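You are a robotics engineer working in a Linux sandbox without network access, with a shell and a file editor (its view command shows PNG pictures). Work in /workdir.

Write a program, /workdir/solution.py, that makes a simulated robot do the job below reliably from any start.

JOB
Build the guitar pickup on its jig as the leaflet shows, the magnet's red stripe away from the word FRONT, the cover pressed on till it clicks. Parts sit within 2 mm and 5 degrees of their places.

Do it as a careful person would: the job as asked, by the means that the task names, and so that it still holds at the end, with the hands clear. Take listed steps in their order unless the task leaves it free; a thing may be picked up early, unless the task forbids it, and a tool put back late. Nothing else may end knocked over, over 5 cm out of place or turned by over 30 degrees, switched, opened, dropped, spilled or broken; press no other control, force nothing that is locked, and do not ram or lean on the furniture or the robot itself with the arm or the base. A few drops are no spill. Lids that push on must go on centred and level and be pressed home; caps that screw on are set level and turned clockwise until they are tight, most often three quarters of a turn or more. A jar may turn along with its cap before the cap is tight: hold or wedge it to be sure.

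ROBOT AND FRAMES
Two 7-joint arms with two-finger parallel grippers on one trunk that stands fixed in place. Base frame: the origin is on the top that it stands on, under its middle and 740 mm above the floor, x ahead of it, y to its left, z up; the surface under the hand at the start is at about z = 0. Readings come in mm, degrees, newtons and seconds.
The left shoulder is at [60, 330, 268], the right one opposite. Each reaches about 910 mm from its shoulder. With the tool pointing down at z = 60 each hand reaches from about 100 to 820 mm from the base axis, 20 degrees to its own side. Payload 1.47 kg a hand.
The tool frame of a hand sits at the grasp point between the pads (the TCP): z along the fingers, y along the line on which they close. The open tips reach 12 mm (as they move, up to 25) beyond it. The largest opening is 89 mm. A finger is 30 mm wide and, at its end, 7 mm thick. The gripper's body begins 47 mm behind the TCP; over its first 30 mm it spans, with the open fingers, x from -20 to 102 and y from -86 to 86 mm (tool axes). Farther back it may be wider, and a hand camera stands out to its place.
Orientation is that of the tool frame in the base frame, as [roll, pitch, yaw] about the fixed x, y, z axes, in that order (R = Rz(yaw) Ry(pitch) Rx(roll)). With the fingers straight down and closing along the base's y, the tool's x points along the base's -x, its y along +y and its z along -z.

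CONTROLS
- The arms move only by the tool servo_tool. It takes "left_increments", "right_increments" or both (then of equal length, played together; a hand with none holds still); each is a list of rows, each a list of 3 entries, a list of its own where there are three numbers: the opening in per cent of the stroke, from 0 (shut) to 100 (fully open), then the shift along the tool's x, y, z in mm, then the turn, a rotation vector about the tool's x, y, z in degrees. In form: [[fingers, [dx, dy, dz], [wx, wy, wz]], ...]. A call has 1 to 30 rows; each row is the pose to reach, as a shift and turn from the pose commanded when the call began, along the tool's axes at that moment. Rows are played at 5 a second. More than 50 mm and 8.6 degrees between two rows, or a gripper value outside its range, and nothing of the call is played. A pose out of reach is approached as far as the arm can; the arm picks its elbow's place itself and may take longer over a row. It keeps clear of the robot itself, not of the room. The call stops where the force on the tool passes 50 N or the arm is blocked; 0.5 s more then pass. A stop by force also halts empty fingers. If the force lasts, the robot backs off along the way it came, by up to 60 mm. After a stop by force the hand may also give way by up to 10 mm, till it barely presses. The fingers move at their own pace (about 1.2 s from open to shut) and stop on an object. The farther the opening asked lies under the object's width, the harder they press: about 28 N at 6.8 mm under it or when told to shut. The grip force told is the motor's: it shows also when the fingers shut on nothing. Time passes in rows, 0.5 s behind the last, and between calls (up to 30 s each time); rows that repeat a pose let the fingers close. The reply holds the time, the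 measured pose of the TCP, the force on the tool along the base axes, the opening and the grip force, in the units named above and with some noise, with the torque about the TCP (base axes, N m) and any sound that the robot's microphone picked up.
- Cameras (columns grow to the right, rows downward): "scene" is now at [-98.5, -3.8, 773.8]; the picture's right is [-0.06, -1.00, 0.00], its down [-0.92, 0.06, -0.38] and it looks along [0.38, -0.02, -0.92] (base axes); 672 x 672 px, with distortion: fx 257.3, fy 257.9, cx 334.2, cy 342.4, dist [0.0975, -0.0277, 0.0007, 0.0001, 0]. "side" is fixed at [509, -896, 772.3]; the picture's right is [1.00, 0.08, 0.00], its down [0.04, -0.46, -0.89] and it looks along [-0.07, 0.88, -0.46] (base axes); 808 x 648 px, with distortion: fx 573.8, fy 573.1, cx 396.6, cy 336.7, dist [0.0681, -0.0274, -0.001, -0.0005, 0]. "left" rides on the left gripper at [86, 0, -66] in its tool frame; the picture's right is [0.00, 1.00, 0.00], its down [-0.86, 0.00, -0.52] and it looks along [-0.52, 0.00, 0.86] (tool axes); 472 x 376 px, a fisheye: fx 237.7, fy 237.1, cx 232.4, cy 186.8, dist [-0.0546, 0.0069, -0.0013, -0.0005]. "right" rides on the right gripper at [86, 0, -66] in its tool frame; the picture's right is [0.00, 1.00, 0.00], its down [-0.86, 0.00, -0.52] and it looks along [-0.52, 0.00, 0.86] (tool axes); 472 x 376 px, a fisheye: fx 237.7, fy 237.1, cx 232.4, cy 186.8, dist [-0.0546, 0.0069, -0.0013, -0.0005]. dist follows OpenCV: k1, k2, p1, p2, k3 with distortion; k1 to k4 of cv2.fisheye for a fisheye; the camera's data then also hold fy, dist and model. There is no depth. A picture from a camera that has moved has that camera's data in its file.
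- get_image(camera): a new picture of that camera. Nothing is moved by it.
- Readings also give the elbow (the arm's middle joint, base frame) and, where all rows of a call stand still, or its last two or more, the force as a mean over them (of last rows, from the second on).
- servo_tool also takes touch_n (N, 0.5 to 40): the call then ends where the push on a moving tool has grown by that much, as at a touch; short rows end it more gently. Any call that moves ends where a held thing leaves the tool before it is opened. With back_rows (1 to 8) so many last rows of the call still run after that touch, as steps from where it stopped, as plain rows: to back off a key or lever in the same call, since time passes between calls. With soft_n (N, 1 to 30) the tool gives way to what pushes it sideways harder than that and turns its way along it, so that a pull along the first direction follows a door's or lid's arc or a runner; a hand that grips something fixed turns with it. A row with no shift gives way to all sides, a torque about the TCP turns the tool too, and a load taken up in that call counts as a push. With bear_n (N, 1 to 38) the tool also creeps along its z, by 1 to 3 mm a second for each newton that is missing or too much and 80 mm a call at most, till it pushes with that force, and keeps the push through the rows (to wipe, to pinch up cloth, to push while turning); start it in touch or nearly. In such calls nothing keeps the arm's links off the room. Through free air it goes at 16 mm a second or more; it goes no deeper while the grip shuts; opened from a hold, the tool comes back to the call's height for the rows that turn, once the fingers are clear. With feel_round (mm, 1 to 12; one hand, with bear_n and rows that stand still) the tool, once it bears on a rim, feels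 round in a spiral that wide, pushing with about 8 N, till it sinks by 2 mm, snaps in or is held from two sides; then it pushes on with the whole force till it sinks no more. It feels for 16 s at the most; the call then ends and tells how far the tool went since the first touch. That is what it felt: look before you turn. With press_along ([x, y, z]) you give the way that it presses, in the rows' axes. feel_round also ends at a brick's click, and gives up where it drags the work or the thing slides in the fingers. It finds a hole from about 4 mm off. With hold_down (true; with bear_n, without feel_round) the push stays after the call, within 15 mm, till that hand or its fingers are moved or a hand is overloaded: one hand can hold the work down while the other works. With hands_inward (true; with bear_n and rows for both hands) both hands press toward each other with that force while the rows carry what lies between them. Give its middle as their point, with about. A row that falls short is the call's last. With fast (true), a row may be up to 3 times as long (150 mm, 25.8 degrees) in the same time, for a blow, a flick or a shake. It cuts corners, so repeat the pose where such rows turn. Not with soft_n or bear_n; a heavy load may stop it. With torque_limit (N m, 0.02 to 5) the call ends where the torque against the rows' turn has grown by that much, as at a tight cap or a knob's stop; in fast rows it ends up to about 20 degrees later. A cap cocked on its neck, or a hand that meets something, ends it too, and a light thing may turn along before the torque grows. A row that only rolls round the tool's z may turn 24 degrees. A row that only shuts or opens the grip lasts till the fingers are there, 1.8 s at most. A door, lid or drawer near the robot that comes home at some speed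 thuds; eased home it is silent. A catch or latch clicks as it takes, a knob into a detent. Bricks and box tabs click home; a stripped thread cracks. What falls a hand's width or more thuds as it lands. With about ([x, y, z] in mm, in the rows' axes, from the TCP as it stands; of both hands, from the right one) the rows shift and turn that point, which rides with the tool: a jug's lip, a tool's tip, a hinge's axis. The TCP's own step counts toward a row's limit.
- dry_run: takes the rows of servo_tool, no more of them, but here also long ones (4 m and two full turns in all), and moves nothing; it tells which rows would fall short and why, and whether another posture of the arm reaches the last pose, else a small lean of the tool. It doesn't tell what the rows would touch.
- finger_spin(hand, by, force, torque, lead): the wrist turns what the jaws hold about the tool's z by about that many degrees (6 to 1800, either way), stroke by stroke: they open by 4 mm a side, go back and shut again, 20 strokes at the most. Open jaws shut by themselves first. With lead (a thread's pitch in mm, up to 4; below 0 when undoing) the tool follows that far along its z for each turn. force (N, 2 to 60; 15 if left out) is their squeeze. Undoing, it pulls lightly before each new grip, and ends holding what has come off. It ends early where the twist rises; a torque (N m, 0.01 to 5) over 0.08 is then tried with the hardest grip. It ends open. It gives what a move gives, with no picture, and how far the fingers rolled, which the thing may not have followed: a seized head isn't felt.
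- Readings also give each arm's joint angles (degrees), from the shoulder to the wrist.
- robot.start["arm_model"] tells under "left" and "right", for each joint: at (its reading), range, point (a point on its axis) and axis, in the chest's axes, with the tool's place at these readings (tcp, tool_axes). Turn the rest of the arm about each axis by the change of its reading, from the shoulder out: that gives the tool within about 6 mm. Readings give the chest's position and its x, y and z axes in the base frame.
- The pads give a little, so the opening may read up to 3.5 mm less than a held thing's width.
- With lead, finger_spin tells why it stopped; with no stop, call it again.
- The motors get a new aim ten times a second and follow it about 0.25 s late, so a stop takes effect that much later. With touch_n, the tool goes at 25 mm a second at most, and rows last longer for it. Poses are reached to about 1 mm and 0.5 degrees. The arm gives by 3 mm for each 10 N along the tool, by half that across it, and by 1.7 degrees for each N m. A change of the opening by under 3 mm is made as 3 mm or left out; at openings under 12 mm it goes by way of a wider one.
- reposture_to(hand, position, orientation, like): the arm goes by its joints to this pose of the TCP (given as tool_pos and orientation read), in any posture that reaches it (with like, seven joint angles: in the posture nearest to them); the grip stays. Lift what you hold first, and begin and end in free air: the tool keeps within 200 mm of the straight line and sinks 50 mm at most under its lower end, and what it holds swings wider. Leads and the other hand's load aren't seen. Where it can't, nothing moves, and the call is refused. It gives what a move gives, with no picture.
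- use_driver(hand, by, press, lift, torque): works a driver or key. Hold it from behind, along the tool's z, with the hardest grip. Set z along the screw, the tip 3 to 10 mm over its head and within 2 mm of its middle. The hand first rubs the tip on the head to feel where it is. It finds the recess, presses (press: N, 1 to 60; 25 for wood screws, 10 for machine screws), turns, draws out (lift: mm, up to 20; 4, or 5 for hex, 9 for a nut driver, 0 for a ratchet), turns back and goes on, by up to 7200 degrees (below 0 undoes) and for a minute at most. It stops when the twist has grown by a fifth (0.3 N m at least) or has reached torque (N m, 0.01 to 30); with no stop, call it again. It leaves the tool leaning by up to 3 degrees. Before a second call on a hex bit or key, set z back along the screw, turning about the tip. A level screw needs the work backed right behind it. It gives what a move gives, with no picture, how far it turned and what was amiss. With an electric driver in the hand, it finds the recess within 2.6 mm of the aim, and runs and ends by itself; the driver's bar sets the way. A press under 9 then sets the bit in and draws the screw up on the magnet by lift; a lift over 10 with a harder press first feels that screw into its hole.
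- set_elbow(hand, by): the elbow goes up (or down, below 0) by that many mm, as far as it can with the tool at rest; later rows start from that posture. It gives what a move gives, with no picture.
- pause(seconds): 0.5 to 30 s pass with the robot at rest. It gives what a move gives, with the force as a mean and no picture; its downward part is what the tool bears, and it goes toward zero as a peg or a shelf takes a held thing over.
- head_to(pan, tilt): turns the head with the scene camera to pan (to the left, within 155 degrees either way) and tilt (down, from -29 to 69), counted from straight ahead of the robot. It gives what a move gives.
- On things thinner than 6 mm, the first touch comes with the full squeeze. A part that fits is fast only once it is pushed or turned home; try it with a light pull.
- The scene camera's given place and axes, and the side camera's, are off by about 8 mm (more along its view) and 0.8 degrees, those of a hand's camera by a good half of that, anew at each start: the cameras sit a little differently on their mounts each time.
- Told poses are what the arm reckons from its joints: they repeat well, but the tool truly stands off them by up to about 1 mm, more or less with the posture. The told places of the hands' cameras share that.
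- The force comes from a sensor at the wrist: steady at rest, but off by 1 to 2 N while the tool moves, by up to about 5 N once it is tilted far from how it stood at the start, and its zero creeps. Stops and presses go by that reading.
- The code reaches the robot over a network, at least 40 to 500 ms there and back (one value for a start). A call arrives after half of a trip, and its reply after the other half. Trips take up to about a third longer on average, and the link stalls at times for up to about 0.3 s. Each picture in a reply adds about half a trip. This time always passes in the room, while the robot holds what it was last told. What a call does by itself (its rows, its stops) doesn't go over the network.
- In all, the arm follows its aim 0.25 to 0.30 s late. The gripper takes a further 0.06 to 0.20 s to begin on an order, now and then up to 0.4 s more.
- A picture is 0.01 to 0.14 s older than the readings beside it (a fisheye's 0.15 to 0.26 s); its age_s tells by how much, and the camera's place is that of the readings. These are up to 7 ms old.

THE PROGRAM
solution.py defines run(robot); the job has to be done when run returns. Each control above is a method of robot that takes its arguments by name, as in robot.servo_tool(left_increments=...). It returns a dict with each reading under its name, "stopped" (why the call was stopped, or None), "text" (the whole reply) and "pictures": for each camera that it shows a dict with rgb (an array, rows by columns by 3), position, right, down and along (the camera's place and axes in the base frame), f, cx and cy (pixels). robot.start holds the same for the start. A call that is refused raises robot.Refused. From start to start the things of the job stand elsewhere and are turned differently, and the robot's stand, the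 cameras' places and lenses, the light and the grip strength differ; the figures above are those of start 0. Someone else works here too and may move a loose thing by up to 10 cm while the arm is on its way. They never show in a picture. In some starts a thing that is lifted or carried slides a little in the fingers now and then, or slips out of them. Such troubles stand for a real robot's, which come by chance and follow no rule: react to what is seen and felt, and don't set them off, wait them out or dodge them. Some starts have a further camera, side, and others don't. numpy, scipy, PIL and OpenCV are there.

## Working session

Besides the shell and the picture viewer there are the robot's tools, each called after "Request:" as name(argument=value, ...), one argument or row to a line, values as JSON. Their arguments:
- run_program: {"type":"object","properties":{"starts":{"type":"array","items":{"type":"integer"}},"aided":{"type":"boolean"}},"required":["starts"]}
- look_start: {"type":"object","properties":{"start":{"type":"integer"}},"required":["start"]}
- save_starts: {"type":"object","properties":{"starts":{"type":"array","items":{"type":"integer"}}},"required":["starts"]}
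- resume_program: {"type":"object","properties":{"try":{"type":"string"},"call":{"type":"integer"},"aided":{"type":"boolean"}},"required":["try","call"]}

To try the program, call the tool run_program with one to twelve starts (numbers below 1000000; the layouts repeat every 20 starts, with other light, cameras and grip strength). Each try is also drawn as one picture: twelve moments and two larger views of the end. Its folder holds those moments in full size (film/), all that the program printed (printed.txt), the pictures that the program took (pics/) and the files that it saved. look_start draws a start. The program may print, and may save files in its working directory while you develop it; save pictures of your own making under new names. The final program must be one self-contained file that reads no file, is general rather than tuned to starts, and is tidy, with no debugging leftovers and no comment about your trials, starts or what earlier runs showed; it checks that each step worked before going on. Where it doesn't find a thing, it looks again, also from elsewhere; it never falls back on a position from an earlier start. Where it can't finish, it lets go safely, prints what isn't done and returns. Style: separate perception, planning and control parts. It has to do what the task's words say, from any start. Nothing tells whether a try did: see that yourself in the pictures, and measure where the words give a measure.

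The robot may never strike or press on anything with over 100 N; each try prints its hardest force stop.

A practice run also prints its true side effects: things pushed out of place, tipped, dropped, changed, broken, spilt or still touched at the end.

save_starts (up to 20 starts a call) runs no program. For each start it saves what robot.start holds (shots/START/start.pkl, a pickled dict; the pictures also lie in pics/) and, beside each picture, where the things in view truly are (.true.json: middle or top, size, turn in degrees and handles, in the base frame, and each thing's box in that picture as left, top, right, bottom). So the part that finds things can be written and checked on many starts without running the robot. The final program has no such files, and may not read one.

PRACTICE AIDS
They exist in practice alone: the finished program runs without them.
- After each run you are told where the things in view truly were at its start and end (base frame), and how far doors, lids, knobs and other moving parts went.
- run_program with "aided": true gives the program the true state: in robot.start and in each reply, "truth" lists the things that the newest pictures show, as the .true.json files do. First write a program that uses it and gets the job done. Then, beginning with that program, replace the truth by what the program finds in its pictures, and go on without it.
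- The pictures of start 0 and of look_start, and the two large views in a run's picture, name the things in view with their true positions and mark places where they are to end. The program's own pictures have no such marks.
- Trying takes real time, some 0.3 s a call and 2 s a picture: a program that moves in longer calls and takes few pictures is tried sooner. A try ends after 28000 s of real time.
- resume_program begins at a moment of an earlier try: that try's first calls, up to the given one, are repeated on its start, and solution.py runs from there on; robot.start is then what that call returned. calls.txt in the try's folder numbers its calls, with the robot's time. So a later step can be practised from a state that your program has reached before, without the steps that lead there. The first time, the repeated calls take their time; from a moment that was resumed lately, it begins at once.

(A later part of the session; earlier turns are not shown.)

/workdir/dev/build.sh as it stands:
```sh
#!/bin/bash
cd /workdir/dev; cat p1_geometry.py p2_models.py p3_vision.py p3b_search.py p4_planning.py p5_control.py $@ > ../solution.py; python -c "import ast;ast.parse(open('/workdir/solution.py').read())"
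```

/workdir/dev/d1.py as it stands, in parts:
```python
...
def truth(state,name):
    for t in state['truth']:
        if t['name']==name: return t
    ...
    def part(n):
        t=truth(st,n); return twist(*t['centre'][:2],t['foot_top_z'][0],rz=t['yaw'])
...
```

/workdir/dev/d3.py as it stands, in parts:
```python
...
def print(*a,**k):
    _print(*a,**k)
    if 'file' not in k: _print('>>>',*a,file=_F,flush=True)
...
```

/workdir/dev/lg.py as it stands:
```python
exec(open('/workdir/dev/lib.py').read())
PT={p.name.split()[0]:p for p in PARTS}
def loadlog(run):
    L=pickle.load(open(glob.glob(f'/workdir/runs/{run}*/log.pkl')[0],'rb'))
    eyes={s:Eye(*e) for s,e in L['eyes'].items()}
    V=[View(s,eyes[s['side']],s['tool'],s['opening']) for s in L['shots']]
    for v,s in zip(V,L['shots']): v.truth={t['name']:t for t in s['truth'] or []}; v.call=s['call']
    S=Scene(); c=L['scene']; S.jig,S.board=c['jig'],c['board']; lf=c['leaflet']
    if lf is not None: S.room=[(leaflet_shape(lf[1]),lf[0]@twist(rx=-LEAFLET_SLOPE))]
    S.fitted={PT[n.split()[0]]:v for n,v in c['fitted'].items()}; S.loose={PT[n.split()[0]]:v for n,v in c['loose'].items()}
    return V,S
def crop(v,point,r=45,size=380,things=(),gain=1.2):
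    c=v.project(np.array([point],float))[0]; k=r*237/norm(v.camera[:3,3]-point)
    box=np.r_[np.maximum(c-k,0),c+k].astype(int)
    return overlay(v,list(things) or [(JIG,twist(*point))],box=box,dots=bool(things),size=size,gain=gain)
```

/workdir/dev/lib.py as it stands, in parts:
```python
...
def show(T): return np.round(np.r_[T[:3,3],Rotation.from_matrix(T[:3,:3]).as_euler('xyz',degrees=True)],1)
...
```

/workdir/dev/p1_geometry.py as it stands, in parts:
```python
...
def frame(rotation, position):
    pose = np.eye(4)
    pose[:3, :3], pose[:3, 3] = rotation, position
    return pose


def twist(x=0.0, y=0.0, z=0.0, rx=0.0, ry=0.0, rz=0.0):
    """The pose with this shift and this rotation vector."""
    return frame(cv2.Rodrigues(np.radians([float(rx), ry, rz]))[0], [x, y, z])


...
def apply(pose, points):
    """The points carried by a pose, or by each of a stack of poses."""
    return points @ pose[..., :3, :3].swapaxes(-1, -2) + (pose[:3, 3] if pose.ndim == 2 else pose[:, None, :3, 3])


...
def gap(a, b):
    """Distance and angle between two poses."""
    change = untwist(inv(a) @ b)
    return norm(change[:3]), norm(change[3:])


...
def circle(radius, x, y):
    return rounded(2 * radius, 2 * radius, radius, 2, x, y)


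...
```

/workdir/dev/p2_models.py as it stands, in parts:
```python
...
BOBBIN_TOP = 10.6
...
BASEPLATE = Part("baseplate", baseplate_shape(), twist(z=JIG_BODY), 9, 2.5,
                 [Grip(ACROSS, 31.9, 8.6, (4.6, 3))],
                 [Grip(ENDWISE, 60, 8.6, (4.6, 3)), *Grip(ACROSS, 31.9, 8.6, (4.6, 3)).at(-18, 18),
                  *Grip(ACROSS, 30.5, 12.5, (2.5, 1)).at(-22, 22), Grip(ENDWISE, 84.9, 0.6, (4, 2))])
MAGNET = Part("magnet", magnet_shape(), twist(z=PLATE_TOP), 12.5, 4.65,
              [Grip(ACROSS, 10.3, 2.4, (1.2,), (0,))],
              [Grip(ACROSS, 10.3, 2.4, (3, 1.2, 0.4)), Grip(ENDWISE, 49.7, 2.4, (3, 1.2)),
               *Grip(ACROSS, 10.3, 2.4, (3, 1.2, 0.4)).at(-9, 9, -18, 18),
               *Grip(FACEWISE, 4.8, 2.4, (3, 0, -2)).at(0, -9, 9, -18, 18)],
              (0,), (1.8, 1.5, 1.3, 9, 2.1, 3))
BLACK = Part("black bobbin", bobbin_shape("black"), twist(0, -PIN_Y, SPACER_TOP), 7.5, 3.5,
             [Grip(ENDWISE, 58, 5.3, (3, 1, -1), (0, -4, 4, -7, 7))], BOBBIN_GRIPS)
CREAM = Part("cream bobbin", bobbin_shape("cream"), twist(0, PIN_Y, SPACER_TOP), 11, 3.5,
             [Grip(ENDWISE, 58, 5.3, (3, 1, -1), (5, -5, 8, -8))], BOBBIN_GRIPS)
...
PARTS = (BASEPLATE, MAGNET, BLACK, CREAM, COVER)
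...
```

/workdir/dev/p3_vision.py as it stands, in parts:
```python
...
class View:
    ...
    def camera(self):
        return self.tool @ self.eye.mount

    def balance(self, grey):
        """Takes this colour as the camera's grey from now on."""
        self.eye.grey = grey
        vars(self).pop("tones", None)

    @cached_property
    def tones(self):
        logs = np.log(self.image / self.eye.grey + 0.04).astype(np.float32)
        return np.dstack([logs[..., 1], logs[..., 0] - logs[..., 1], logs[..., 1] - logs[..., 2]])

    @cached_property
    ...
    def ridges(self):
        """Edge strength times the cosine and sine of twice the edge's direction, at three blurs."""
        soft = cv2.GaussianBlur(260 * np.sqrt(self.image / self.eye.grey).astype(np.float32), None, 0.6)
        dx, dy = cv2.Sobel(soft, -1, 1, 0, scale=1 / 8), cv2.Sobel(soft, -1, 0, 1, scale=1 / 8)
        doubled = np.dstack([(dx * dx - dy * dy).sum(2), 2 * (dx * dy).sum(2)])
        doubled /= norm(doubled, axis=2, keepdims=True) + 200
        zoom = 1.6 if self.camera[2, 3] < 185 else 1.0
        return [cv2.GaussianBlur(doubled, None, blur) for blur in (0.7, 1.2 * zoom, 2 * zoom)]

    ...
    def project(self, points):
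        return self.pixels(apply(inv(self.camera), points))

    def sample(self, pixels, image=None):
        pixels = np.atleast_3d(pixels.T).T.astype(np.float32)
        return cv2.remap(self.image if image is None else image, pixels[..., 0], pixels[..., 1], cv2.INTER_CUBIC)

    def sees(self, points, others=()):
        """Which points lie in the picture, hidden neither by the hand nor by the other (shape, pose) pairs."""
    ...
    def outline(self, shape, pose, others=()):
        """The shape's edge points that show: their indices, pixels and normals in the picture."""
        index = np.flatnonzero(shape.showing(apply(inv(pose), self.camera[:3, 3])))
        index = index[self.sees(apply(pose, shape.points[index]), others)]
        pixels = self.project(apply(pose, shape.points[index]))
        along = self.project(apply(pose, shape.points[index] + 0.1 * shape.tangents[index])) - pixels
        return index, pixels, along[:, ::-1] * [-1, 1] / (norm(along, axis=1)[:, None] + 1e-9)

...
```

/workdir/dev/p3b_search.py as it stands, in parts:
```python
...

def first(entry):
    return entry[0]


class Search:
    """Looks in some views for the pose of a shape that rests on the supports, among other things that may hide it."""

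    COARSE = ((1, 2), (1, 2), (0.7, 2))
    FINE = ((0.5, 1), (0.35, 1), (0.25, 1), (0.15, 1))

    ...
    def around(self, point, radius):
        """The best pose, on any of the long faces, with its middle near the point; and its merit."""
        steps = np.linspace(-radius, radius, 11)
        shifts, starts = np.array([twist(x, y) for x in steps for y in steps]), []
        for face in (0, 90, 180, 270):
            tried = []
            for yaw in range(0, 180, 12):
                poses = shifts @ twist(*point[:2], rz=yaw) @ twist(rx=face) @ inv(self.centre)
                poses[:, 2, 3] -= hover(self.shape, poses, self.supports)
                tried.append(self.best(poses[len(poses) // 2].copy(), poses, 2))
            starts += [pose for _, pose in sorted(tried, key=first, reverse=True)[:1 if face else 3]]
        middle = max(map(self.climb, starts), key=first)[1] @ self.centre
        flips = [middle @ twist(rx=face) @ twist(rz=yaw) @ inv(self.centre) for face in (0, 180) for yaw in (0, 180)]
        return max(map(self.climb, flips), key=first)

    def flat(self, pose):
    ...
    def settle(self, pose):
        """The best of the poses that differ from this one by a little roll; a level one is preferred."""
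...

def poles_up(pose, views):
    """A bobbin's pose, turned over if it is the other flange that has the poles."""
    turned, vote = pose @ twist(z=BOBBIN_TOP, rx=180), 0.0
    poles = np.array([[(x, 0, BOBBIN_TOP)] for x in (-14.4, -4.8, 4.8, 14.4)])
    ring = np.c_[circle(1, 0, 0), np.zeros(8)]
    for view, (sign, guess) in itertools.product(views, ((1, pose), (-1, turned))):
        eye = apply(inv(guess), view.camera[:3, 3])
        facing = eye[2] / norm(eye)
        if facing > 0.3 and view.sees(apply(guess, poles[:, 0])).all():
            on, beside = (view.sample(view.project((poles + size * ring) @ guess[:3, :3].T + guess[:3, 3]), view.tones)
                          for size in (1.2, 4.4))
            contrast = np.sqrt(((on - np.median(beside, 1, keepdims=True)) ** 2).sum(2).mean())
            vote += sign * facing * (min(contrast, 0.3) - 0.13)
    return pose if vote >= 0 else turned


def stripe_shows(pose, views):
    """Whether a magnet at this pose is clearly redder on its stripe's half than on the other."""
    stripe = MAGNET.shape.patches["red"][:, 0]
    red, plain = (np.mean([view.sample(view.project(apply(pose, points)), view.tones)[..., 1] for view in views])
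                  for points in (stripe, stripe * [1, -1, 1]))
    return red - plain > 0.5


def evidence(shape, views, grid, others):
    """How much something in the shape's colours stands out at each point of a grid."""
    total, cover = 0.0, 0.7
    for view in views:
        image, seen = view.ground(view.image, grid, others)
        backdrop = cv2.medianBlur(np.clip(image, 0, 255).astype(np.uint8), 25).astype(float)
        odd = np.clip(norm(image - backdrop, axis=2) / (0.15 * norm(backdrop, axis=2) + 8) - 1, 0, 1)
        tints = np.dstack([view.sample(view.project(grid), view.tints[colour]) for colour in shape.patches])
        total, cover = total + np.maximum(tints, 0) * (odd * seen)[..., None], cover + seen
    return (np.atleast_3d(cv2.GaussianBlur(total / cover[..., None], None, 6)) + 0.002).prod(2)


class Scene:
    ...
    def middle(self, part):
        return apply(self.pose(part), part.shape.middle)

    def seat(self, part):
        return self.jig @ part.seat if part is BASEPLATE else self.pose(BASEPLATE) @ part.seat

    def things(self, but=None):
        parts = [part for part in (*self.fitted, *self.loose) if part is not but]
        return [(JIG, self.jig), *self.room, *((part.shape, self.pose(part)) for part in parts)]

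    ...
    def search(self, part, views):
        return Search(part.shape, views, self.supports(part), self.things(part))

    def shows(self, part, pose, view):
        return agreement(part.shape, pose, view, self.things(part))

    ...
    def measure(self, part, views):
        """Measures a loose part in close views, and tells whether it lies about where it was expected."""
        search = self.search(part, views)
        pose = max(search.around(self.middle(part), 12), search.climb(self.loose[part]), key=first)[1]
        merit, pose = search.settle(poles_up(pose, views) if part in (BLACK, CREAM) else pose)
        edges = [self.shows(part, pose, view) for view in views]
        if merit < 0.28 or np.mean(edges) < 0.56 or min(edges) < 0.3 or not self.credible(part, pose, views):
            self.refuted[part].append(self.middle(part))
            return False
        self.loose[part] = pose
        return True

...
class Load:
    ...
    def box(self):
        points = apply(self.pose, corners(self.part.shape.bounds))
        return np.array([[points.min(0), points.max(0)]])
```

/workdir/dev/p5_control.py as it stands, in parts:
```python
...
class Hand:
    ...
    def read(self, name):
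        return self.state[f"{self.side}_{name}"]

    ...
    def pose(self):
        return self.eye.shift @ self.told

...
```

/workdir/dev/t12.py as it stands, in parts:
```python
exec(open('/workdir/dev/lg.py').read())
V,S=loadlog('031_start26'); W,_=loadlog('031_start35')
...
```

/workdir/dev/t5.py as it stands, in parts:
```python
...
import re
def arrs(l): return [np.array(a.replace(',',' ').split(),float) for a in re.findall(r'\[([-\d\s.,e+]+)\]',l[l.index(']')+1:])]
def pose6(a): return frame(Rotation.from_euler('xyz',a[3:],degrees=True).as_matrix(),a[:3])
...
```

View /workdir/v/a.png

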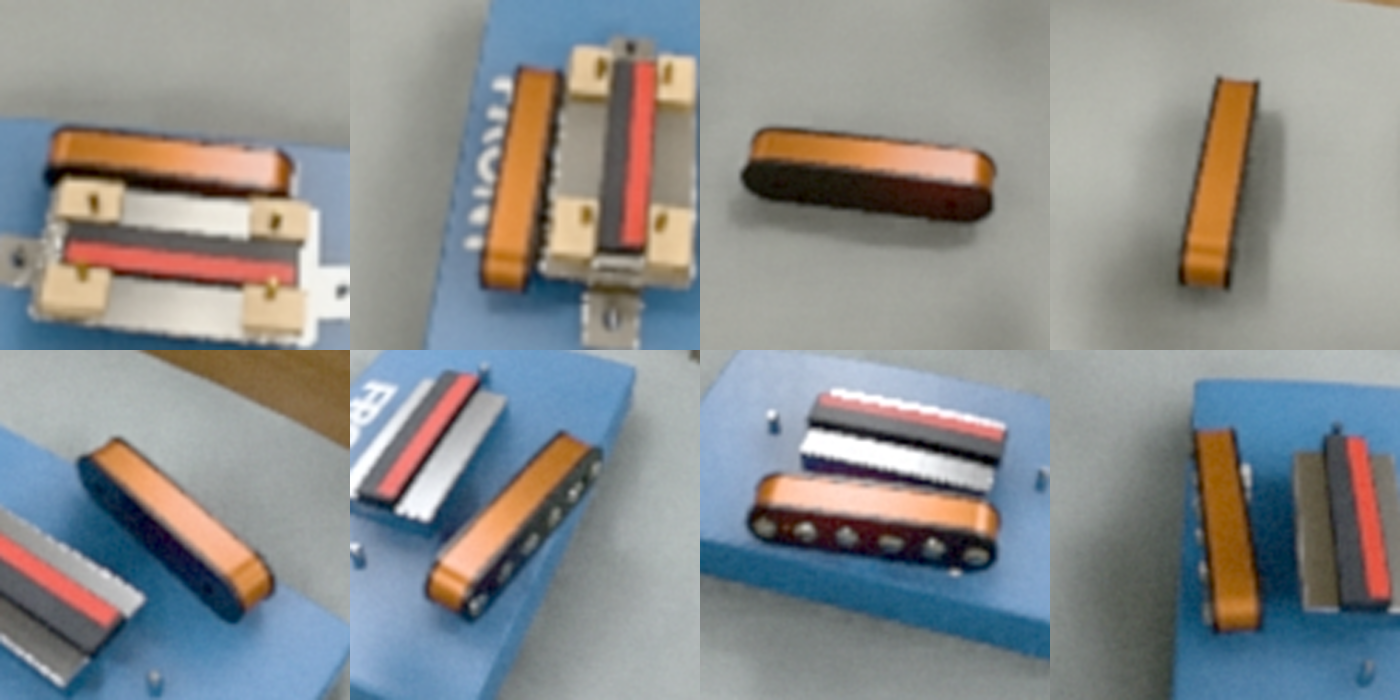

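```bash
cd /workdir/dev; export OMP_NUM_THREADS=1 OPENBLAS_NUM_THREADS=1; ls ../runs | tail -50 | tr '\n' ' '; cat > t13.py <<'E'
exec(open('/workdir/dev/lg.py').read())
import re
def arrs(l): return [np.array(a.replace(',',' ').split(),float) for a in re.findall(r'\[([-\d\s.,e+]+)\]',l[l.index(']')+1:])]
def topose(a): return frame(Rotation.from_euler('xyz',a[3:],degrees=True).as_matrix(),a[:3])
poles = np.array([[(x, 0, BOBBIN_TOP)] for x in (-14.4, -4.8, 4.8, 14.4)])
ring = np.c_[circle(1, 0, 0), np.zeros(8)]
rows=[]
for f in sorted(glob.glob('/workdir/runs/0[23]*/log.pkl')):
    run=f.split('/')[3]
    try: V,S=loadlog(run)
    except Exception as e: print(run,'skip',repr(e)[:50]); continue
    for l in open(f.replace('.pkl','.txt')):
        m=re.search(r'measure (black|cream) bobbin True',l)
        if not m: continue
        A=arrs(l); pose=topose(A[1]); t=re.search(r' t(\d+)',l); t=int(t.group(1)) if t else -1
        for i in A[0].astype(int):
            v=V[i]
            for name,g in (('top',pose),('bot',pose@twist(z=BOBBIN_TOP,rx=180))):
                eye=apply(inv(g),v.camera[:3,3]); facing=eye[2]/norm(eye)
                if facing>0.25 and v.sees(apply(g,poles[:,0])).all():
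                    im=np.sqrt(v.image/v.eye.grey).astype(np.float32)
                    on,be=(v.sample(v.project((poles+s*ring)@g[:3,:3].T+g[:3,3]),im) for s in (1.2,4.4))
                    d=on-np.median(be,1,keepdims=True)
                    c=np.sqrt((d**2).mean((1,2)))
                    on,be=(v.sample(v.project((poles+s*ring)@g[:3,:3].T+g[:3,3]),v.tones) for s in (1.2,4.4))
                    old=np.sqrt(((on-np.median(be,1,keepdims=True))**2).sum(2).mean())
                    rows.append((m.group(1),t,name,run,i,facing,np.median(c),c.min(),old))
pickle.dump(rows,open('rows13.pkl','wb'))
for col in('black','cream'):
    up=np.array([r[5:] for r in rows if r[0]==col and r[1]<20 and r[1]>=0])
    print(col,'upright',len(up),'pct',np.percentile(up[:,1],[0,2,10,50,100]),np.percentile(up[:,3],[0,2,10,50,100]))
    for r in rows:
        if r[0]==col and r[1]>=20: print(r[:5],np.array(r[5:]))
E
python t13.py 2>&1 | cut -c1-120 | tail -90
```

```text
017_start29 017_start30 017_start31 018_start32 018_start33 018_start34 018_start35 018_start36 018_start37 018_start39 019_start22 020_start14 021_start39 022_start39 023_start24 023_start39 024_start20 024_start21 024_start22 024_start23 024_start25 024_start26 024_start27 024_start28 024_start29 024_start34 025_start30 025_start31 025_start32 025_start33 025_start35 025_start36 025_start37 025_start38 026_start22 027_start22 027_start25 027_start30 027_start33 027_start36 028_start22 029_start24 029_start27 029_start29 029_start38 030_start29 031_start21 031_start26 031_start31 031_start35 Traceback (most recent call last):
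  File "/workdir/dev/t13.py", line 12, in <module>
    for l in open(f.replace('.pkl','.txt')):
             ~~~~^^^^^^^^^^^^^^^^^^^^^^^^^^
FileNotFoundError: [Errno 2] No such file or directory: '/workdir/runs/021_start39/log.txt'
```

```bash
cd /workdir/dev; export OMP_NUM_THREADS=1 OPENBLAS_NUM_THREADS=1; sed -i "s#    run=f.split('/')\[3\]#    run=f.split('/')[3]\n    if not os.path.exists(f.replace('.pkl','.txt')): continue#" t13.py; python t13.py 2>&1 | cut -c1-120 | tail -90
```

```text
black upright 78 pct [0.2  0.26 0.3  0.52 0.73] [0.38 0.61 0.74 1.33 2.15]
('black', 60, 'top', '029_start27', np.int64(35)) [0.89 0.63 0.61 1.59]
('black', 60, 'top', '029_start27', np.int64(36)) [0.63 0.59 0.56 1.71]
('black', 59, 'top', '029_start27', np.int64(39)) [0.93 0.63 0.6  1.49]
('black', 59, 'top', '029_start27', np.int64(40)) [0.65 0.66 0.64 1.76]
('black', 59, 'top', '029_start27', np.int64(43)) [0.92 0.63 0.59 1.46]
('black', 59, 'top', '029_start27', np.int64(44)) [0.63 0.64 0.62 1.73]
('black', 106, 'top', '029_start29', np.int64(47)) [0.73 0.04 0.03 0.21]
('black', 106, 'top', '029_start29', np.int64(50)) [0.42 0.43 0.39 1.67]
('black', 106, 'bot', '029_start29', np.int64(51)) [0.41 0.31 0.23 1.25]
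('black', 106, 'top', '029_start29', np.int64(54)) [0.4  0.43 0.2  1.33]
('black', 106, 'top', '029_start29', np.int64(55)) [0.41 0.41 0.27 1.31]
('black', 106, 'bot', '029_start29', np.int64(56)) [0.39 0.02 0.01 0.12]
('black', 106, 'bot', '029_start29', np.int64(57)) [0.39 0.01 0.01 0.11]
('black', 106, 'top', '029_start29', np.int64(58)) [0.35 0.25 0.24 0.9 ]
('black', 106, 'top', '029_start29', np.int64(63)) [0.65 0.04 0.03 0.21]
('black', 106, 'bot', '029_start29', np.int64(69)) [0.39 0.02 0.02 0.14]
('black', 106, 'top', '029_start29', np.int64(70)) [0.36 0.21 0.08 0.87]
('black', 106, 'top', '029_start29', np.int64(75)) [0.66 0.03 0.02 0.19]
('black', 106, 'bot', '029_start29', np.int64(78)) [0.39 0.32 0.24 1.33]
('black', 106, 'top', '029_start29', np.int64(79)) [0.4  0.32 0.23 1.26]
('black', 90, 'top', '029_start29', np.int64(83)) [0.65 0.02 0.02 0.14]
('black', 90, 'top', '031_start26', np.int64(44)) [0.53 0.18 0.1  0.46]
('black', 90, 'top', '031_start26', np.int64(48)) [0.64 0.02 0.02 0.16]
('black', 180, 'bot', '031_start26', np.int64(52)) [0.79 0.01 0.01 0.05]
('black', 180, 'bot', '031_start26', np.int64(53)) [0.8  0.01 0.01 0.04]
('black', 90, 'top', '031_start26', np.int64(56)) [0.63 0.03 0.02 0.18]
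('black', 180, 'bot', '031_start26', np.int64(60)) [0.79 0.01 0.01 0.04]
('black', 180, 'bot', '031_start26', np.int64(61)) [0.8  0.01 0.01 0.04]
('black', 90, 'top', '031_start26', np.int64(64)) [0.63 0.03 0.02 0.17]
('black', 180, 'bot', '031_start26', np.int64(68)) [0.8  0.02 0.01 0.05]
('black', 180, 'bot', '031_start26', np.int64(69)) [0.8  0.01 0.01 0.04]
('black', 90, 'top', '031_start26', np.int64(72)) [0.62 0.02 0.02 0.15]
('black', 180, 'bot', '031_start26', np.int64(76)) [0.8  0.01 0.01 0.05]
('black', 180, 'bot', '031_start26', np.int64(77)) [0.8  0.01 0.01 0.04]
('black', 90, 'top', '031_start26', np.int64(80)) [0.62 0.03 0.03 0.18]
('black', 180, 'bot', '031_start26', np.int64(84)) [0.79 0.02 0.01 0.05]
('black', 180, 'bot', '031_start26', np.int64(85)) [0.8  0.01 0.   0.05]
('black', 90, 'top', '031_start26', np.int64(88)) [0.62 0.03 0.02 0.2 ]
('black', 180, 'bot', '031_start26', np.int64(92)) [0.79 0.01 0.01 0.05]
('black', 180, 'bot', '031_start26', np.int64(93)) [0.8  0.01 0.01 0.05]
('black', 90, 'top', '031_start31', np.int64(44)) [0.48 0.03 0.03 0.2 ]
('black', 180, 'top', '031_start31', np.int64(48)) [0.79 0.02 0.01 0.06]
('black', 180, 'top', '031_start31', np.int64(49)) [0.79 0.03 0.02 0.2 ]
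('black', 90, 'top', '031_start35', np.int64(72)) [0.45 0.05 0.04 0.32]
('black', 90, 'bot', '031_start35', np.int64(73)) [0.39 0.27 0.25 1.01]
('black', 180, 'bot', '031_start35', np.int64(76)) [0.8  0.01 0.01 0.04]
('black', 180, 'bot', '031_start35', np.int64(77)) [0.78 0.01 0.01 0.05]
('black', 90, 'top', '031_start35', np.int64(102)) [0.66 0.49 0.4  2.25]
('black', 90, 'top', '031_start35', np.int64(117)) [0.63 0.02 0.01 0.14]
('black', 90, 'top', '031_start35', np.int64(118)) [0.35 0.03 0.02 0.14]
('black', 180, 'bot', '031_start35', np.int64(121)) [0.78 0.01 0.01 0.02]
('black', 180, 'bot', '031_start35', np.int64(122)) [0.79 0.01 0.01 0.08]
('black', 180, 'bot', '031_start35', np.int64(125)) [0.84 0.01 0.01 0.06]
('black', 180, 'bot', '031_start35', np.int64(126)) [0.83 0.01 0.01 0.02]
('black', 90, 'top', '031_start35', np.int64(129)) [0.65 0.04 0.03 0.22]
('black', 180, 'bot', '031_start35', np.int64(133)) [0.78 0.01 0.01 0.05]
('black', 180, 'bot', '031_start35', np.int64(134)) [0.8  0.01 0.01 0.08]
('black', 90, 'top', '031_start35', np.int64(137)) [0.63 0.03 0.03 0.21]
('black', 180, 'bot', '031_start35', np.int64(141)) [0.78 0.01 0.01 0.04]
('black', 180, 'bot', '031_start35', np.int64(142)) [0.8  0.01 0.01 0.07]
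cream upright 78 pct [0.1  0.1  0.15 0.22 0.32] [0.2  0.21 0.29 0.42 0.64]
('cream', 25, 'top', '024_start23', np.int64(37)) [0.95 0.26 0.21 0.49]
('cream', 25, 'top', '024_start23', np.int64(38)) [0.88 0.3  0.24 0.52]
('cream', 90, 'bot', '024_start28', np.int64(36)) [0.62 0.01 0.01 0.04]
('cream', 26, 'top', '027_start30', np.int64(41)) [0.71 0.15 0.13 0.29]
('cream', 26, 'top', '027_start30', np.int64(42)) [0.98 0.21 0.2  0.41]
('cream', 111, 'top', '029_start24', np.int64(52)) [0.37 0.11 0.05 0.28]
('cream', 90, 'top', '029_start24', np.int64(55)) [0.66 0.28 0.24 0.61]
('cream', 90, 'top', '029_start24', np.int64(59)) [0.65 0.3  0.27 0.65]
('cream', 99, 'top', '029_start27', np.int64(62)) [0.56 0.2  0.12 0.42]
('cream', 98, 'top', '029_start27', np.int64(66)) [0.55 0.17 0.1  0.38]
('cream', 98, 'top', '029_start27', np.int64(70)) [0.54 0.16 0.14 0.4 ]
('cream', 26, 'top', '029_start27', np.int64(74)) [0.85 0.24 0.2  0.48]
('cream', 26, 'top', '029_start27', np.int64(75)) [0.98 0.19 0.17 0.34]
('cream', 89, 'bot', '031_start31', np.int64(67)) [0.34 0.02 0.01 0.04]
('cream', 89, 'top', '031_start31', np.int64(68)) [0.48 0.13 0.07 0.35]
('cream', 89, 'top', '031_start31', np.int64(71)) [0.66 0.11 0.11 0.3 ]
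('cream', 90, 'top', '031_start31', np.int64(76)) [0.63 0.16 0.12 0.4 ]
```

```bash
cd /workdir/dev; export OMP_NUM_THREADS=1 OPENBLAS_NUM_THREADS=1; python - <<'E'
import re
s=open('p3_vision.py').read()
s=s.replace('''        self.eye.grey = grey
        vars(self).pop("tones", None)

''','''        self.eye.grey = grey
        vars(self).pop("tones", None)

    @property
    def shades(self):
        return np.sqrt(self.image / self.eye.grey).astype(np.float32)

''')
s=s.replace("soft = cv2.GaussianBlur(260 * np.sqrt(self.image / self.eye.grey).astype(np.float32), None, 0.6)","soft = cv2.GaussianBlur(260 * self.shades, None, 0.6)")
s=s.replace('''    def sample(self, pixels, image=None):''','''    def facing(self, pose):
        """The cosine of the angle under which the camera looks at a pose's top."""
        eye = apply(inv(pose), self.camera[:3, 3])
        return eye[2] / norm(eye)

    def sample(self, pixels, image=None):''')
open('p3_vision.py','w').write(s)
s=open('p3b_search.py').read()
a=s.index('def poles_up('); b=s.index('def evidence(')
s=s[:a]+'''def poles_up(pose, views):
    """A bobbin's pose, turned over if it is the other flange that has the poles."""
    turned, vote = pose @ twist(z=BOBBIN_TOP, rx=180), 0.0
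    poles = np.array([(x, 0, BOBBIN_TOP) for x in (-14.4, -4.8, 4.8, 14.4)])
    ring = np.c_[circle(1, 0, 0), np.zeros(8)]
    for view, (sign, guess) in itertools.product(views, ((1, pose), (-1, turned))):
        if view.facing(guess) > 0.3 and view.sees(apply(guess, poles)).all():
            rings = [apply(guess, poles)[:, None] + radius * ring @ guess[:3, :3].T for radius in (1.2, 4.4)]
            on, beside = (view.sample(view.project(points), view.shades) for points in rings)
            contrast = np.median(np.sqrt(((on - np.median(beside, 1, keepdims=True)) ** 2).mean((1, 2))))
            vote += sign * view.facing(guess) * (min(contrast, 0.15) - 0.075)
    return pose if vote >= 0 else turned


def stripe_shows(pose, views):
    """Whether the top of a magnet at this pose is clearly redder on the stripe's half than on the other."""
    stripe, contrasts = MAGNET.shape.patches["red"][:, 0], []
    for view in views:
        if view.facing(pose) > 0.3:
            red, plain = (view.sample(view.project(apply(pose, stripe * [1, side, 1])), view.tones) for side in (1, -1))
            contrasts.append((red - plain)[..., 1].mean())
    return bool(contrasts) and np.mean(contrasts) > 0.5


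def stripe_up(pose, views):
    """A magnet's pose, turned so that it has its stripe where the views show one."""
    return next((flip for flip in flips(MAGNET.shape, pose) if stripe_shows(flip, views)), pose)


'''+s[b:]
s=s.replace('''        middle = max(map(self.climb, starts), key=first)[1] @ self.centre
        flips = [middle @ twist(rx=face) @ twist(rz=yaw) @ inv(self.centre) for face in (0, 180) for yaw in (0, 180)]
        return max(map(self.climb, flips), key=first)
''','''        best = max(map(self.climb, starts), key=first)[1]
        return max(map(self.climb, flips(self.shape, best)), key=first)
''')
s=s.replace('''def first(entry):
    return entry[0]
''','''def first(entry):
    return entry[0]


def flips(shape, pose):
    """The four poses in which a shape fills the same box."""
    centre = twist(*shape.middle)
    return [pose @ centre @ twist(rx=face) @ twist(rz=yaw) @ inv(centre) for face in (0, 180) for yaw in (0, 180)]
''')
s=s.replace('''        merit, pose = search.settle(poles_up(pose, views) if part in (BLACK, CREAM) else pose)
''','''        if part in (MAGNET, BLACK, CREAM):
            pose = (stripe_up if part is MAGNET else poles_up)(pose, views)
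        merit, pose = search.settle(pose)
''')
open('p3b_search.py','w').write(s)
E
grep -n "magnet" ../runs/031_start35/log.txt | cut -c1-190 | head -24; echo; grep -n "magnet" ../runs/031_start21/log.txt | cut -c1-190 | head -16
cat > t12.py <<'E'
exec(open('/workdir/dev/lg.py').read())
V,S=loadlog('031_start21'); W,_=loadlog('031_start35')
ims=[]
for vs in ([V[25],V[26]],[W[25],W[26]]):
    for v in vs:
        p=v.truth['bar magnet']['centre']; ims.append(cv2.resize(crop(v,p,45,gain=1.3),(450,450))[...,::-1])
cv2.imwrite('/workdir/v/a.png',np.vstack([np.hstack(ims[:2]),np.hstack(ims[2:])]))
E
python t12.py
```

```text
7:[59 49s] seek magnet True [0, 3, 6, 1, 9, 12] [339.5 130.2  17.7  10.9  -0.1  90. ] true [340.0, 130.0, 20.0] y90.0 t0
23:[106 149s] measure magnet True [21, 22] [339.8 130.4  16.9  -0.    0.   90.2] [1.0, 1.0] true [340.0, 130.0, 20.0] y90.0 t0
24:[111 154s] MOVE left magnet fit [  0.    0.   26.5 180.    0.    0. ] 18.3 cost 13 at [339.8 130.4  43.4 180.    0.   90.2] to [294.9 -10.1  36.3  -0.    0.  -89.8]
25:[112 155s] confirm magnet True 23 [339.7 130.1  16.9  -0.   -0.   89.8] 0.93 true [340.0, 130.0, 20.0] y90.0 t0
28:[125 169s] SABOTAGE magnet [294.4 -12.3  68.   11.1   0.  -93.6]
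30:>>> Trying again: the magnet was dropped on purpose.
31:[134 180s] measure magnet True [25, 26] [294.8 -12.4  42.8 176.2  -3.1 -89.8] [0.86, 1.0] true [295.0, -13.0, 41.0] y-90.0 t7
32:[138 188s] MOVE left magnet LAY [  2.    0.  -25.1  -0.  -30.    0. ] 18.3 cost 1497 at [296.5 -13.1  68.  175.7  26.9 -91.9] to [ 339.   130.7   21.6 -180.     0.   -89.5]
33:[139 189s] confirm magnet True 27 [294.8 -13.1  42.8 176.2  -3.1 -90.2] 0.88 true [295.0, -13.0, 41.0] y-90.0 t7
38:[159 214s] measure magnet True [29, 30] [ 319.6  133.8   13.6 -180.     0.    99.6] [0.95, 0.98] true [320.0, 133.0, 12.0] y-81.0 t180
39:[163 220s] MOVE left magnet LAY [ -0.   -0.  -19.7  -0.    0.   90. ] 57.7 cost 1464 at [319.6 133.8  33.3 180.    0.    9.6] to [339.  130.7  21.6 180.   -0.   90.5]
40:[164 221s] confirm magnet True 31 [ 319.6  133.9   13.6 -180.     0.    99.1] 0.81 true [320.0, 133.0, 12.0] y-81.0 t180
43:>>> Trying again: the fingers met something beside the magnet.
44:[175 233s] measure magnet True [32, 33] [319.5 133.8  13.6 180.    0.   99.6] [0.9, 0.81] true [320.0, 133.0, 12.0] y-81.0 t180
45:[179 239s] MOVE left magnet LAY [ -0.   -0.  -19.7   0.    0.  -90. ] 57.7 cost 1474 at [ 319.5  133.8   33.3 -180.     0.  -170.4] to [ 339.   130.7   21.6 -180.     0.   -89.5]
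46:[180 240s] confirm magnet True 34 [319.3 134.   13.6 180.    0.   99.8] 0.96 true [320.0, 133.0, 12.0] y-81.0 t180
49:>>> Trying again: the fingers met something beside the magnet.
50:[190 252s] measure magnet True [35, 36] [319.6 133.8  13.6 180.    0.   99.4] [0.96, 0.91] true [320.0, 133.0, 12.0] y-81.0 t180
51:[194 259s] MOVE left magnet LAY [ 15.    0.  -21.7  -0.    0.  180. ] 15.3 cost 1489 at [ 317.1  148.6   35.3 -180.    -0.   -80.6] to [339.  130.7  21.6 180.   -0.   90.5]
52:[195 259s] confirm magnet True 37 [319.6 133.9  13.6 180.    0.   99.3] 0.92 true [320.0, 133.0, 12.0] y-81.0 t180
55:>>> Trying again: the fingers met something beside the magnet.
56:[205 273s] measure magnet True [38, 39] [319.8 133.6  13.6 180.    0.   99.2] [0.69, 0.9] true [320.0, 133.0, 12.0] y-81.0 t180
57:[209 281s] MOVE left magnet LAY [ 18.    0.  -21.7  -0.    0.    0. ] 15.3 cost 1502 at [316.9 151.4  35.3 180.    0.   99.2] to [ 339.   130.7   21.6 -180.     0.   -89.5]
58:[210 281s] confirm magnet True 40 [319.3 133.7  13.6 180.    0.   99.7] 0.83 true [320.0, 133.0, 12.0] y-81.0 t180

7:[59 46s] seek magnet True [0, 3, 6, 1, 9, 12] [339.3 130.3  16.9   8.9  -0.3  90.2] true [340.0, 130.0, 20.0] y90.0 t0
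23:[110 144s] measure magnet True [21, 22] [339.7 130.3  16.9  -0.   -0.   89.9] [1.0, 0.83] true [340.0, 130.0, 20.0] y90.0 t0
24:[114 147s] MOVE right magnet fit [  0.    0.   26.5 180.    0.    0. ] 18.3 cost 22 at [339.7 130.3  43.4 180.   -0.   89.9] to [294.7  -9.7  36.3  -0.    0.  -90.2]
25:[115 148s] confirm magnet True 23 [339.4 130.3  16.9   0.   -0.   90.1] 0.88 true [340.0, 130.0, 20.0] y90.0 t0
28:[127 160s] SABOTAGE magnet [287.4 -26.3  77.5   5.7   0.  -96. ]
30:>>> Trying again: the magnet was dropped on purpose.
31:[136 172s] measure magnet True [25, 26] [294.7 -21.2  39.3  18.5  -5.3 -82. ] [0.95, 0.97] true [295.0, -21.0, 42.0] y-82.0 t15
32:>>> Trying again: the magnet lies out of the hands' reach.
33:[142 186s] measure magnet True [27, 28] [294.6 -21.1  39.8  16.   -4.  -82.7] [0.91, 0.83] true [295.0, -21.0, 42.0] y-82.0 t15
34:>>> Trying again: the magnet lies out of the hands' reach.
35:[148 200s] measure magnet True [29, 30] [295.2 -21.1  39.9  16.9  -4.4 -82.6] [0.87, 0.94] true [295.0, -21.0, 42.0] y-82.0 t15
36:>>> Trying again: the magnet lies out of the hands' reach.
37:[153 213s] measure magnet True [31, 32] [295.  -21.2  39.7  15.5  -4.6 -82.3] [0.96, 0.95] true [295.0, -21.0, 42.0] y-82.0 t15
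38:>>> Trying again: the magnet lies out of the hands' reach.
39:[158 224s] measure magnet True [33, 34] [294.6 -21.   39.8   9.1  -4.3 -82.1] [0.98, 0.94] true [295.0, -21.0, 42.0] y-82.0 t15
40:>>> Trying again: the magnet lies out of the hands' reach.
```

View /workdir/v/a.png

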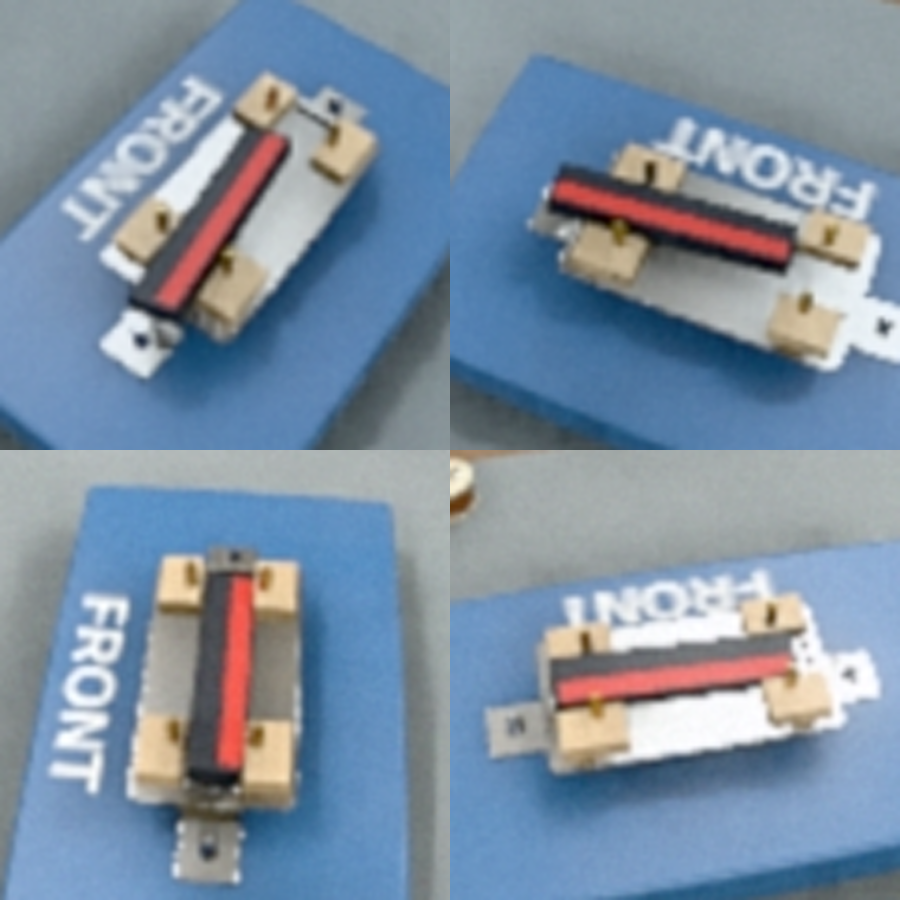

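```bash
cd /workdir/dev; export OMP_NUM_THREADS=1 OPENBLAS_NUM_THREADS=1; cat >> lg.py <<'E'
import re
def arrs(l): return [np.array(a.replace(',',' ').split(),float) for a in re.findall(r'\[([-\d\s.,e+]+)\]',l[l.index(']')+1:])]
def topose(a): return frame(Rotation.from_euler('xyz',a[3:],degrees=True).as_matrix(),a[:3])
def runs(pat='0[23]*'):
    for f in sorted(glob.glob(f'/workdir/runs/{pat}/log.txt')):
        run=f.split('/')[3]
        try: V,S=loadlog(run)
        except Exception as e: continue
        yield run,V,S,open(f).read().split('\n')
E
cat > t14.py <<'E'
exec(open('/workdir/dev/lg.py').read())
res={}
for run,V,S,L in runs():
    fitted=dict(S.fitted)
    for l in L:
        m=re.search(r'(offset|measure) (magnet|black|cream|cover)[a-z ]* True',l)
        if not m: continue
        A=arrs(l); part=PT[m.group(2)]; vs=[V[int(i)] for i in A[0]]
        S.fitted={p:fitted[p] for p in PARTS[:PARTS.index(part)] if p in fitted}
        if BASEPLATE not in S.fitted: continue
        S.loose={part:S.seat(part)@twist(*A[1]) if m.group(1)=='offset' else topose(A[1])}
        if norm((S.middle(part)-S.jig[:3,3])[:2])>45: continue
        for p in S.fitted:
            n=[len(v.outline(p.shape,S.pose(p),S.things(p))[0]) for v in vs]
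            a=[S.shows(p,S.pose(p),v) for v in vs]
            res.setdefault((p.name,m.group(1),part.name),[]).append((max(a),max(n),min(n),run,A[0]))
for k,r in res.items():
    r.sort(key=first); print(k,len(r),'median',round(r[len(r)//2][0],2),[(round(x[0],2),x[1],x[3][1:]) for x in r[:5]])
E
python t14.py
cat > t15.py <<'E'
exec(open('/workdir/dev/lg.py').read())
for run,V,S,L in runs('03[01]*'):
    fitted=dict(S.fitted); n=0
    for l in L:
        m=re.search(r'measure (magnet|black|cream)[a-z ]* True',l)
        if not m: continue
        A=arrs(l); part=PT[m.group(1)]; vs=[V[int(i)] for i in A[0]]; pose=topose(A[1])
        new=(stripe_up if part is MAGNET else poles_up)(pose,vs)
        if gap(new,pose)[1]>1: print(run,l[:140],'->',show(new))
E
python t15.py
```

```text
('baseplate', 'offset', 'magnet') 34 median 0.84 [(0.3, 454, '31_start35'), (0.51, 480, '30_start29'), (0.56, 425, '29_start38'), (0.57, 456, '27_start36'), (0.6, 463, '29_start38')]
('baseplate', 'offset', 'black bobbin') 25 median 0.85 [(0.65, 296, '30_start29'), (0.68, 294, '23_start39'), (0.78, 296, '24_start20'), (0.78, 299, '24_start27'), (0.79, 298, '25_start38')]
('magnet', 'offset', 'black bobbin') 25 median 0.92 [(0.52, 85, '27_start33'), (0.67, 89, '24_start34'), (0.79, 76, '25_start32'), (0.88, 85, '25_start38'), (0.88, 74, '29_start38')]
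('baseplate', 'offset', 'cream bobbin') 26 median 0.81 [(0.61, 168, '29_start38'), (0.61, 187, '24_start29'), (0.64, 166, '24_start27'), (0.67, 168, '24_start21'), (0.75, 172, '29_start27')]
('magnet', 'offset', 'cream bobbin') 26 median 0.03 [(0.0, 0, '23_start24'), (0.0, 0, '24_start23'), (0.0, 0, '24_start29'), (0.0, 41, '24_start34'), (0.0, 0, '25_start31')]
('black bobbin', 'offset', 'cream bobbin') 26 median 0.81 [(0.52, 248, '31_start31'), (0.65, 260, '24_start27'), (0.71, 232, '29_start27'), (0.71, 255, '24_start21'), (0.76, 330, '27_start25')]
('baseplate', 'measure', 'cream bobbin') 2 median 0.83 [(0.74, 213, '29_start38'), (0.83, 168, '23_start24')]
('magnet', 'measure', 'cream bobbin') 2 median 0.74 [(0.07, 2, '23_start24'), (0.74, 66, '29_start38')]
('black bobbin', 'measure', 'cream bobbin') 2 median 0.77 [(0.77, 330, '23_start24'), (0.77, 321, '29_start38')]
('baseplate', 'offset', 'cover') 50 median 0.9 [(0.62, 39, '29_start38'), (0.71, 38, '30_start29'), (0.73, 42, '27_start36'), (0.76, 41, '28_start22'), (0.77, 43, '24_start34')]
('magnet', 'offset', 'cover') 50 median 0.03 [(0.0, 0, '23_start24'), (0.0, 0, '23_start24'), (0.0, 1, '24_start28'), (0.0, 1, '24_start28'), (0.0, 3, '24_start34')]
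('black bobbin', 'offset', 'cover') 50 median 0.69 [(0.38, 195, '31_start31'), (0.44, 194, '31_start31'), (0.5, 196, '25_start31'), (0.51, 197, '25_start32'), (0.53, 178, '24_start26')]
('cream bobbin', 'offset', 'cover') 50 median 0.7 [(0.36, 153, '27_start25'), (0.41, 157, '23_start39'), (0.42, 157, '23_start39'), (0.44, 156, '24_start28'), (0.47, 152, '27_start25')]
('baseplate', 'measure', 'magnet') 38 median 0.86 [(0.51, 445, '29_start38'), (0.54, 415, '29_start38'), (0.61, 462, '30_start29'), (0.73, 420, '25_start33'), (0.75, 420, '25_start33')]
('baseplate', 'measure', 'black bobbin') 8 median 0.83 [(0.24, 456, '31_start35'), (0.29, 435, '31_start35'), (0.35, 426, '31_start35'), (0.8, 463, '31_start31'), (0.83, 291, '29_start27')]
('magnet', 'measure', 'black bobbin') 8 median 0.85 [(0.62, 34, '29_start27'), (0.62, 43, '29_start27'), (0.79, 47, '29_start27'), (0.82, 130, '31_start35'), (0.85, 126, '31_start35')]
('baseplate', 'measure', 'cover') 1 median 0.81 [(0.81, 161, '29_start27')]
('magnet', 'measure', 'cover') 1 median 0.03 [(0.03, 9, '29_start27')]
('black bobbin', 'measure', 'cover') 1 median 0.54 [(0.54, 293, '29_start27')]
('cream bobbin', 'measure', 'cover') 1 median 0.74 [(0.74, 318, '29_start27')]
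031_start26 [286 346s] measure black bobbin True [48, 49] [278.9 166.4  16.1  90.    0.2  91. ] [0.55, 0.98] true [284.0, 167.0, 16.0] y91.0 t90 -> [289.5 166.6  16.1 -90.    0.2  91. ]
031_start26 [351 424s] measure black bobbin True [56, 57] [261.6 187.8  16.1 -90.   -0.2 -88.8] [0.57, 0.89] true [266.0, 188.0, 16.0] y91.0 t90 -> [272.2 188.   16.1  90.   -0.2 -88.8]
031_start26 [415 508s] measure black bobbin True [64, 65] [261.6 188.   16.2  90.    0.4  90.8] [0.59, 0.99] true [267.0, 188.0, 16.0] y90.0 t90 -> [272.2 188.1  16.2 -90.    0.4  90.8]
031_start26 [481 584s] measure black bobbin True [72, 73] [261.4 187.6  16.1 -90.   -0.1 -89.6] [0.58, 0.92] true [266.0, 188.0, 16.0] y90.0 t90 -> [272.  187.7  16.1  90.   -0.1 -89.6]
031_start26 [547 663s] measure black bobbin True [80, 81] [262.1 187.5  16.1 -90.   -0.1 -88.8] [0.61, 0.89] true [267.0, 188.0, 16.0] y91.0 t90 -> [272.7 187.7  16.1  90.   -0.1 -88.8]
031_start26 [610 750s] measure black bobbin True [88, 89] [260.6 187.7  16.1 -90.   -0.1 -88.5] [0.61, 0.88] true [266.0, 188.0, 16.0] y91.0 t90 -> [271.2 188.   16.1  90.   -0.1 -88.5]
031_start31 [250 297s] measure black bobbin True [44, 45] [ 320.1   17.7   34.2  -90.    -0.3 -102.6] [0.57, 0.75] true [325.0, 16.0, 34.0] y-103.0 t90 -> [ 330.4   15.4   34.2   90.    -0.3 -102.6]
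031_start31 [285 342s] measure black bobbin True [48, 49] [227.1 117.9   9.   -0.    0.  -88.9] [0.63, 0.55] true [227.0, 118.0, 15.0] y91.0 t180 -> [227.1 117.9  19.6 180.    0.  -88.9]
031_start35 [134 180s] measure magnet True [25, 26] [294.8 -12.4  42.8 176.2  -3.1 -89.8] [0.86, 1.0] true [295.0, -13.0, 41.0] y-90.0 t7 -> [294.5 -12.7  38.1  -3.8  -3.1 -89.8]
031_start35 [408 541s] measure black bobbin True [72, 73] [332.7 -26.5  34.1 -90.    0.2  77.9] [0.67, 0.95] true [328.0, -26.0, 34.0] y-102.0 t90 -> [322.3 -24.3  34.1  90.    0.2  77.9]
031_start35 [667 890s] measure black bobbin True [117, 118] [261.1 -10.8  34.2  90.    0.3  87.5] [0.51, 0.68] true [267.0, -11.0, 34.0] y87.0 t90 -> [271.7 -11.3  34.2 -90.    0.3  87.5]
031_start35 [757 1010s] measure black bobbin True [129, 130] [262.4 138.6  16.3  90.   -0.4  89.8] [0.72, 0.78] true [268.0, 138.0, 16.0] y-90.0 t90 -> [273.  138.6  16.3 -90.   -0.4  89.8]
031_start35 [821 1093s] measure black bobbin True [137, 138] [268.7 138.9  16.3  90.   -0.8 -90.8] [0.65, 0.78] true [263.0, 138.0, 16.0] y90.0 t90 -> [258.1 139.   16.3 -90.   -0.8 -90.8]
```

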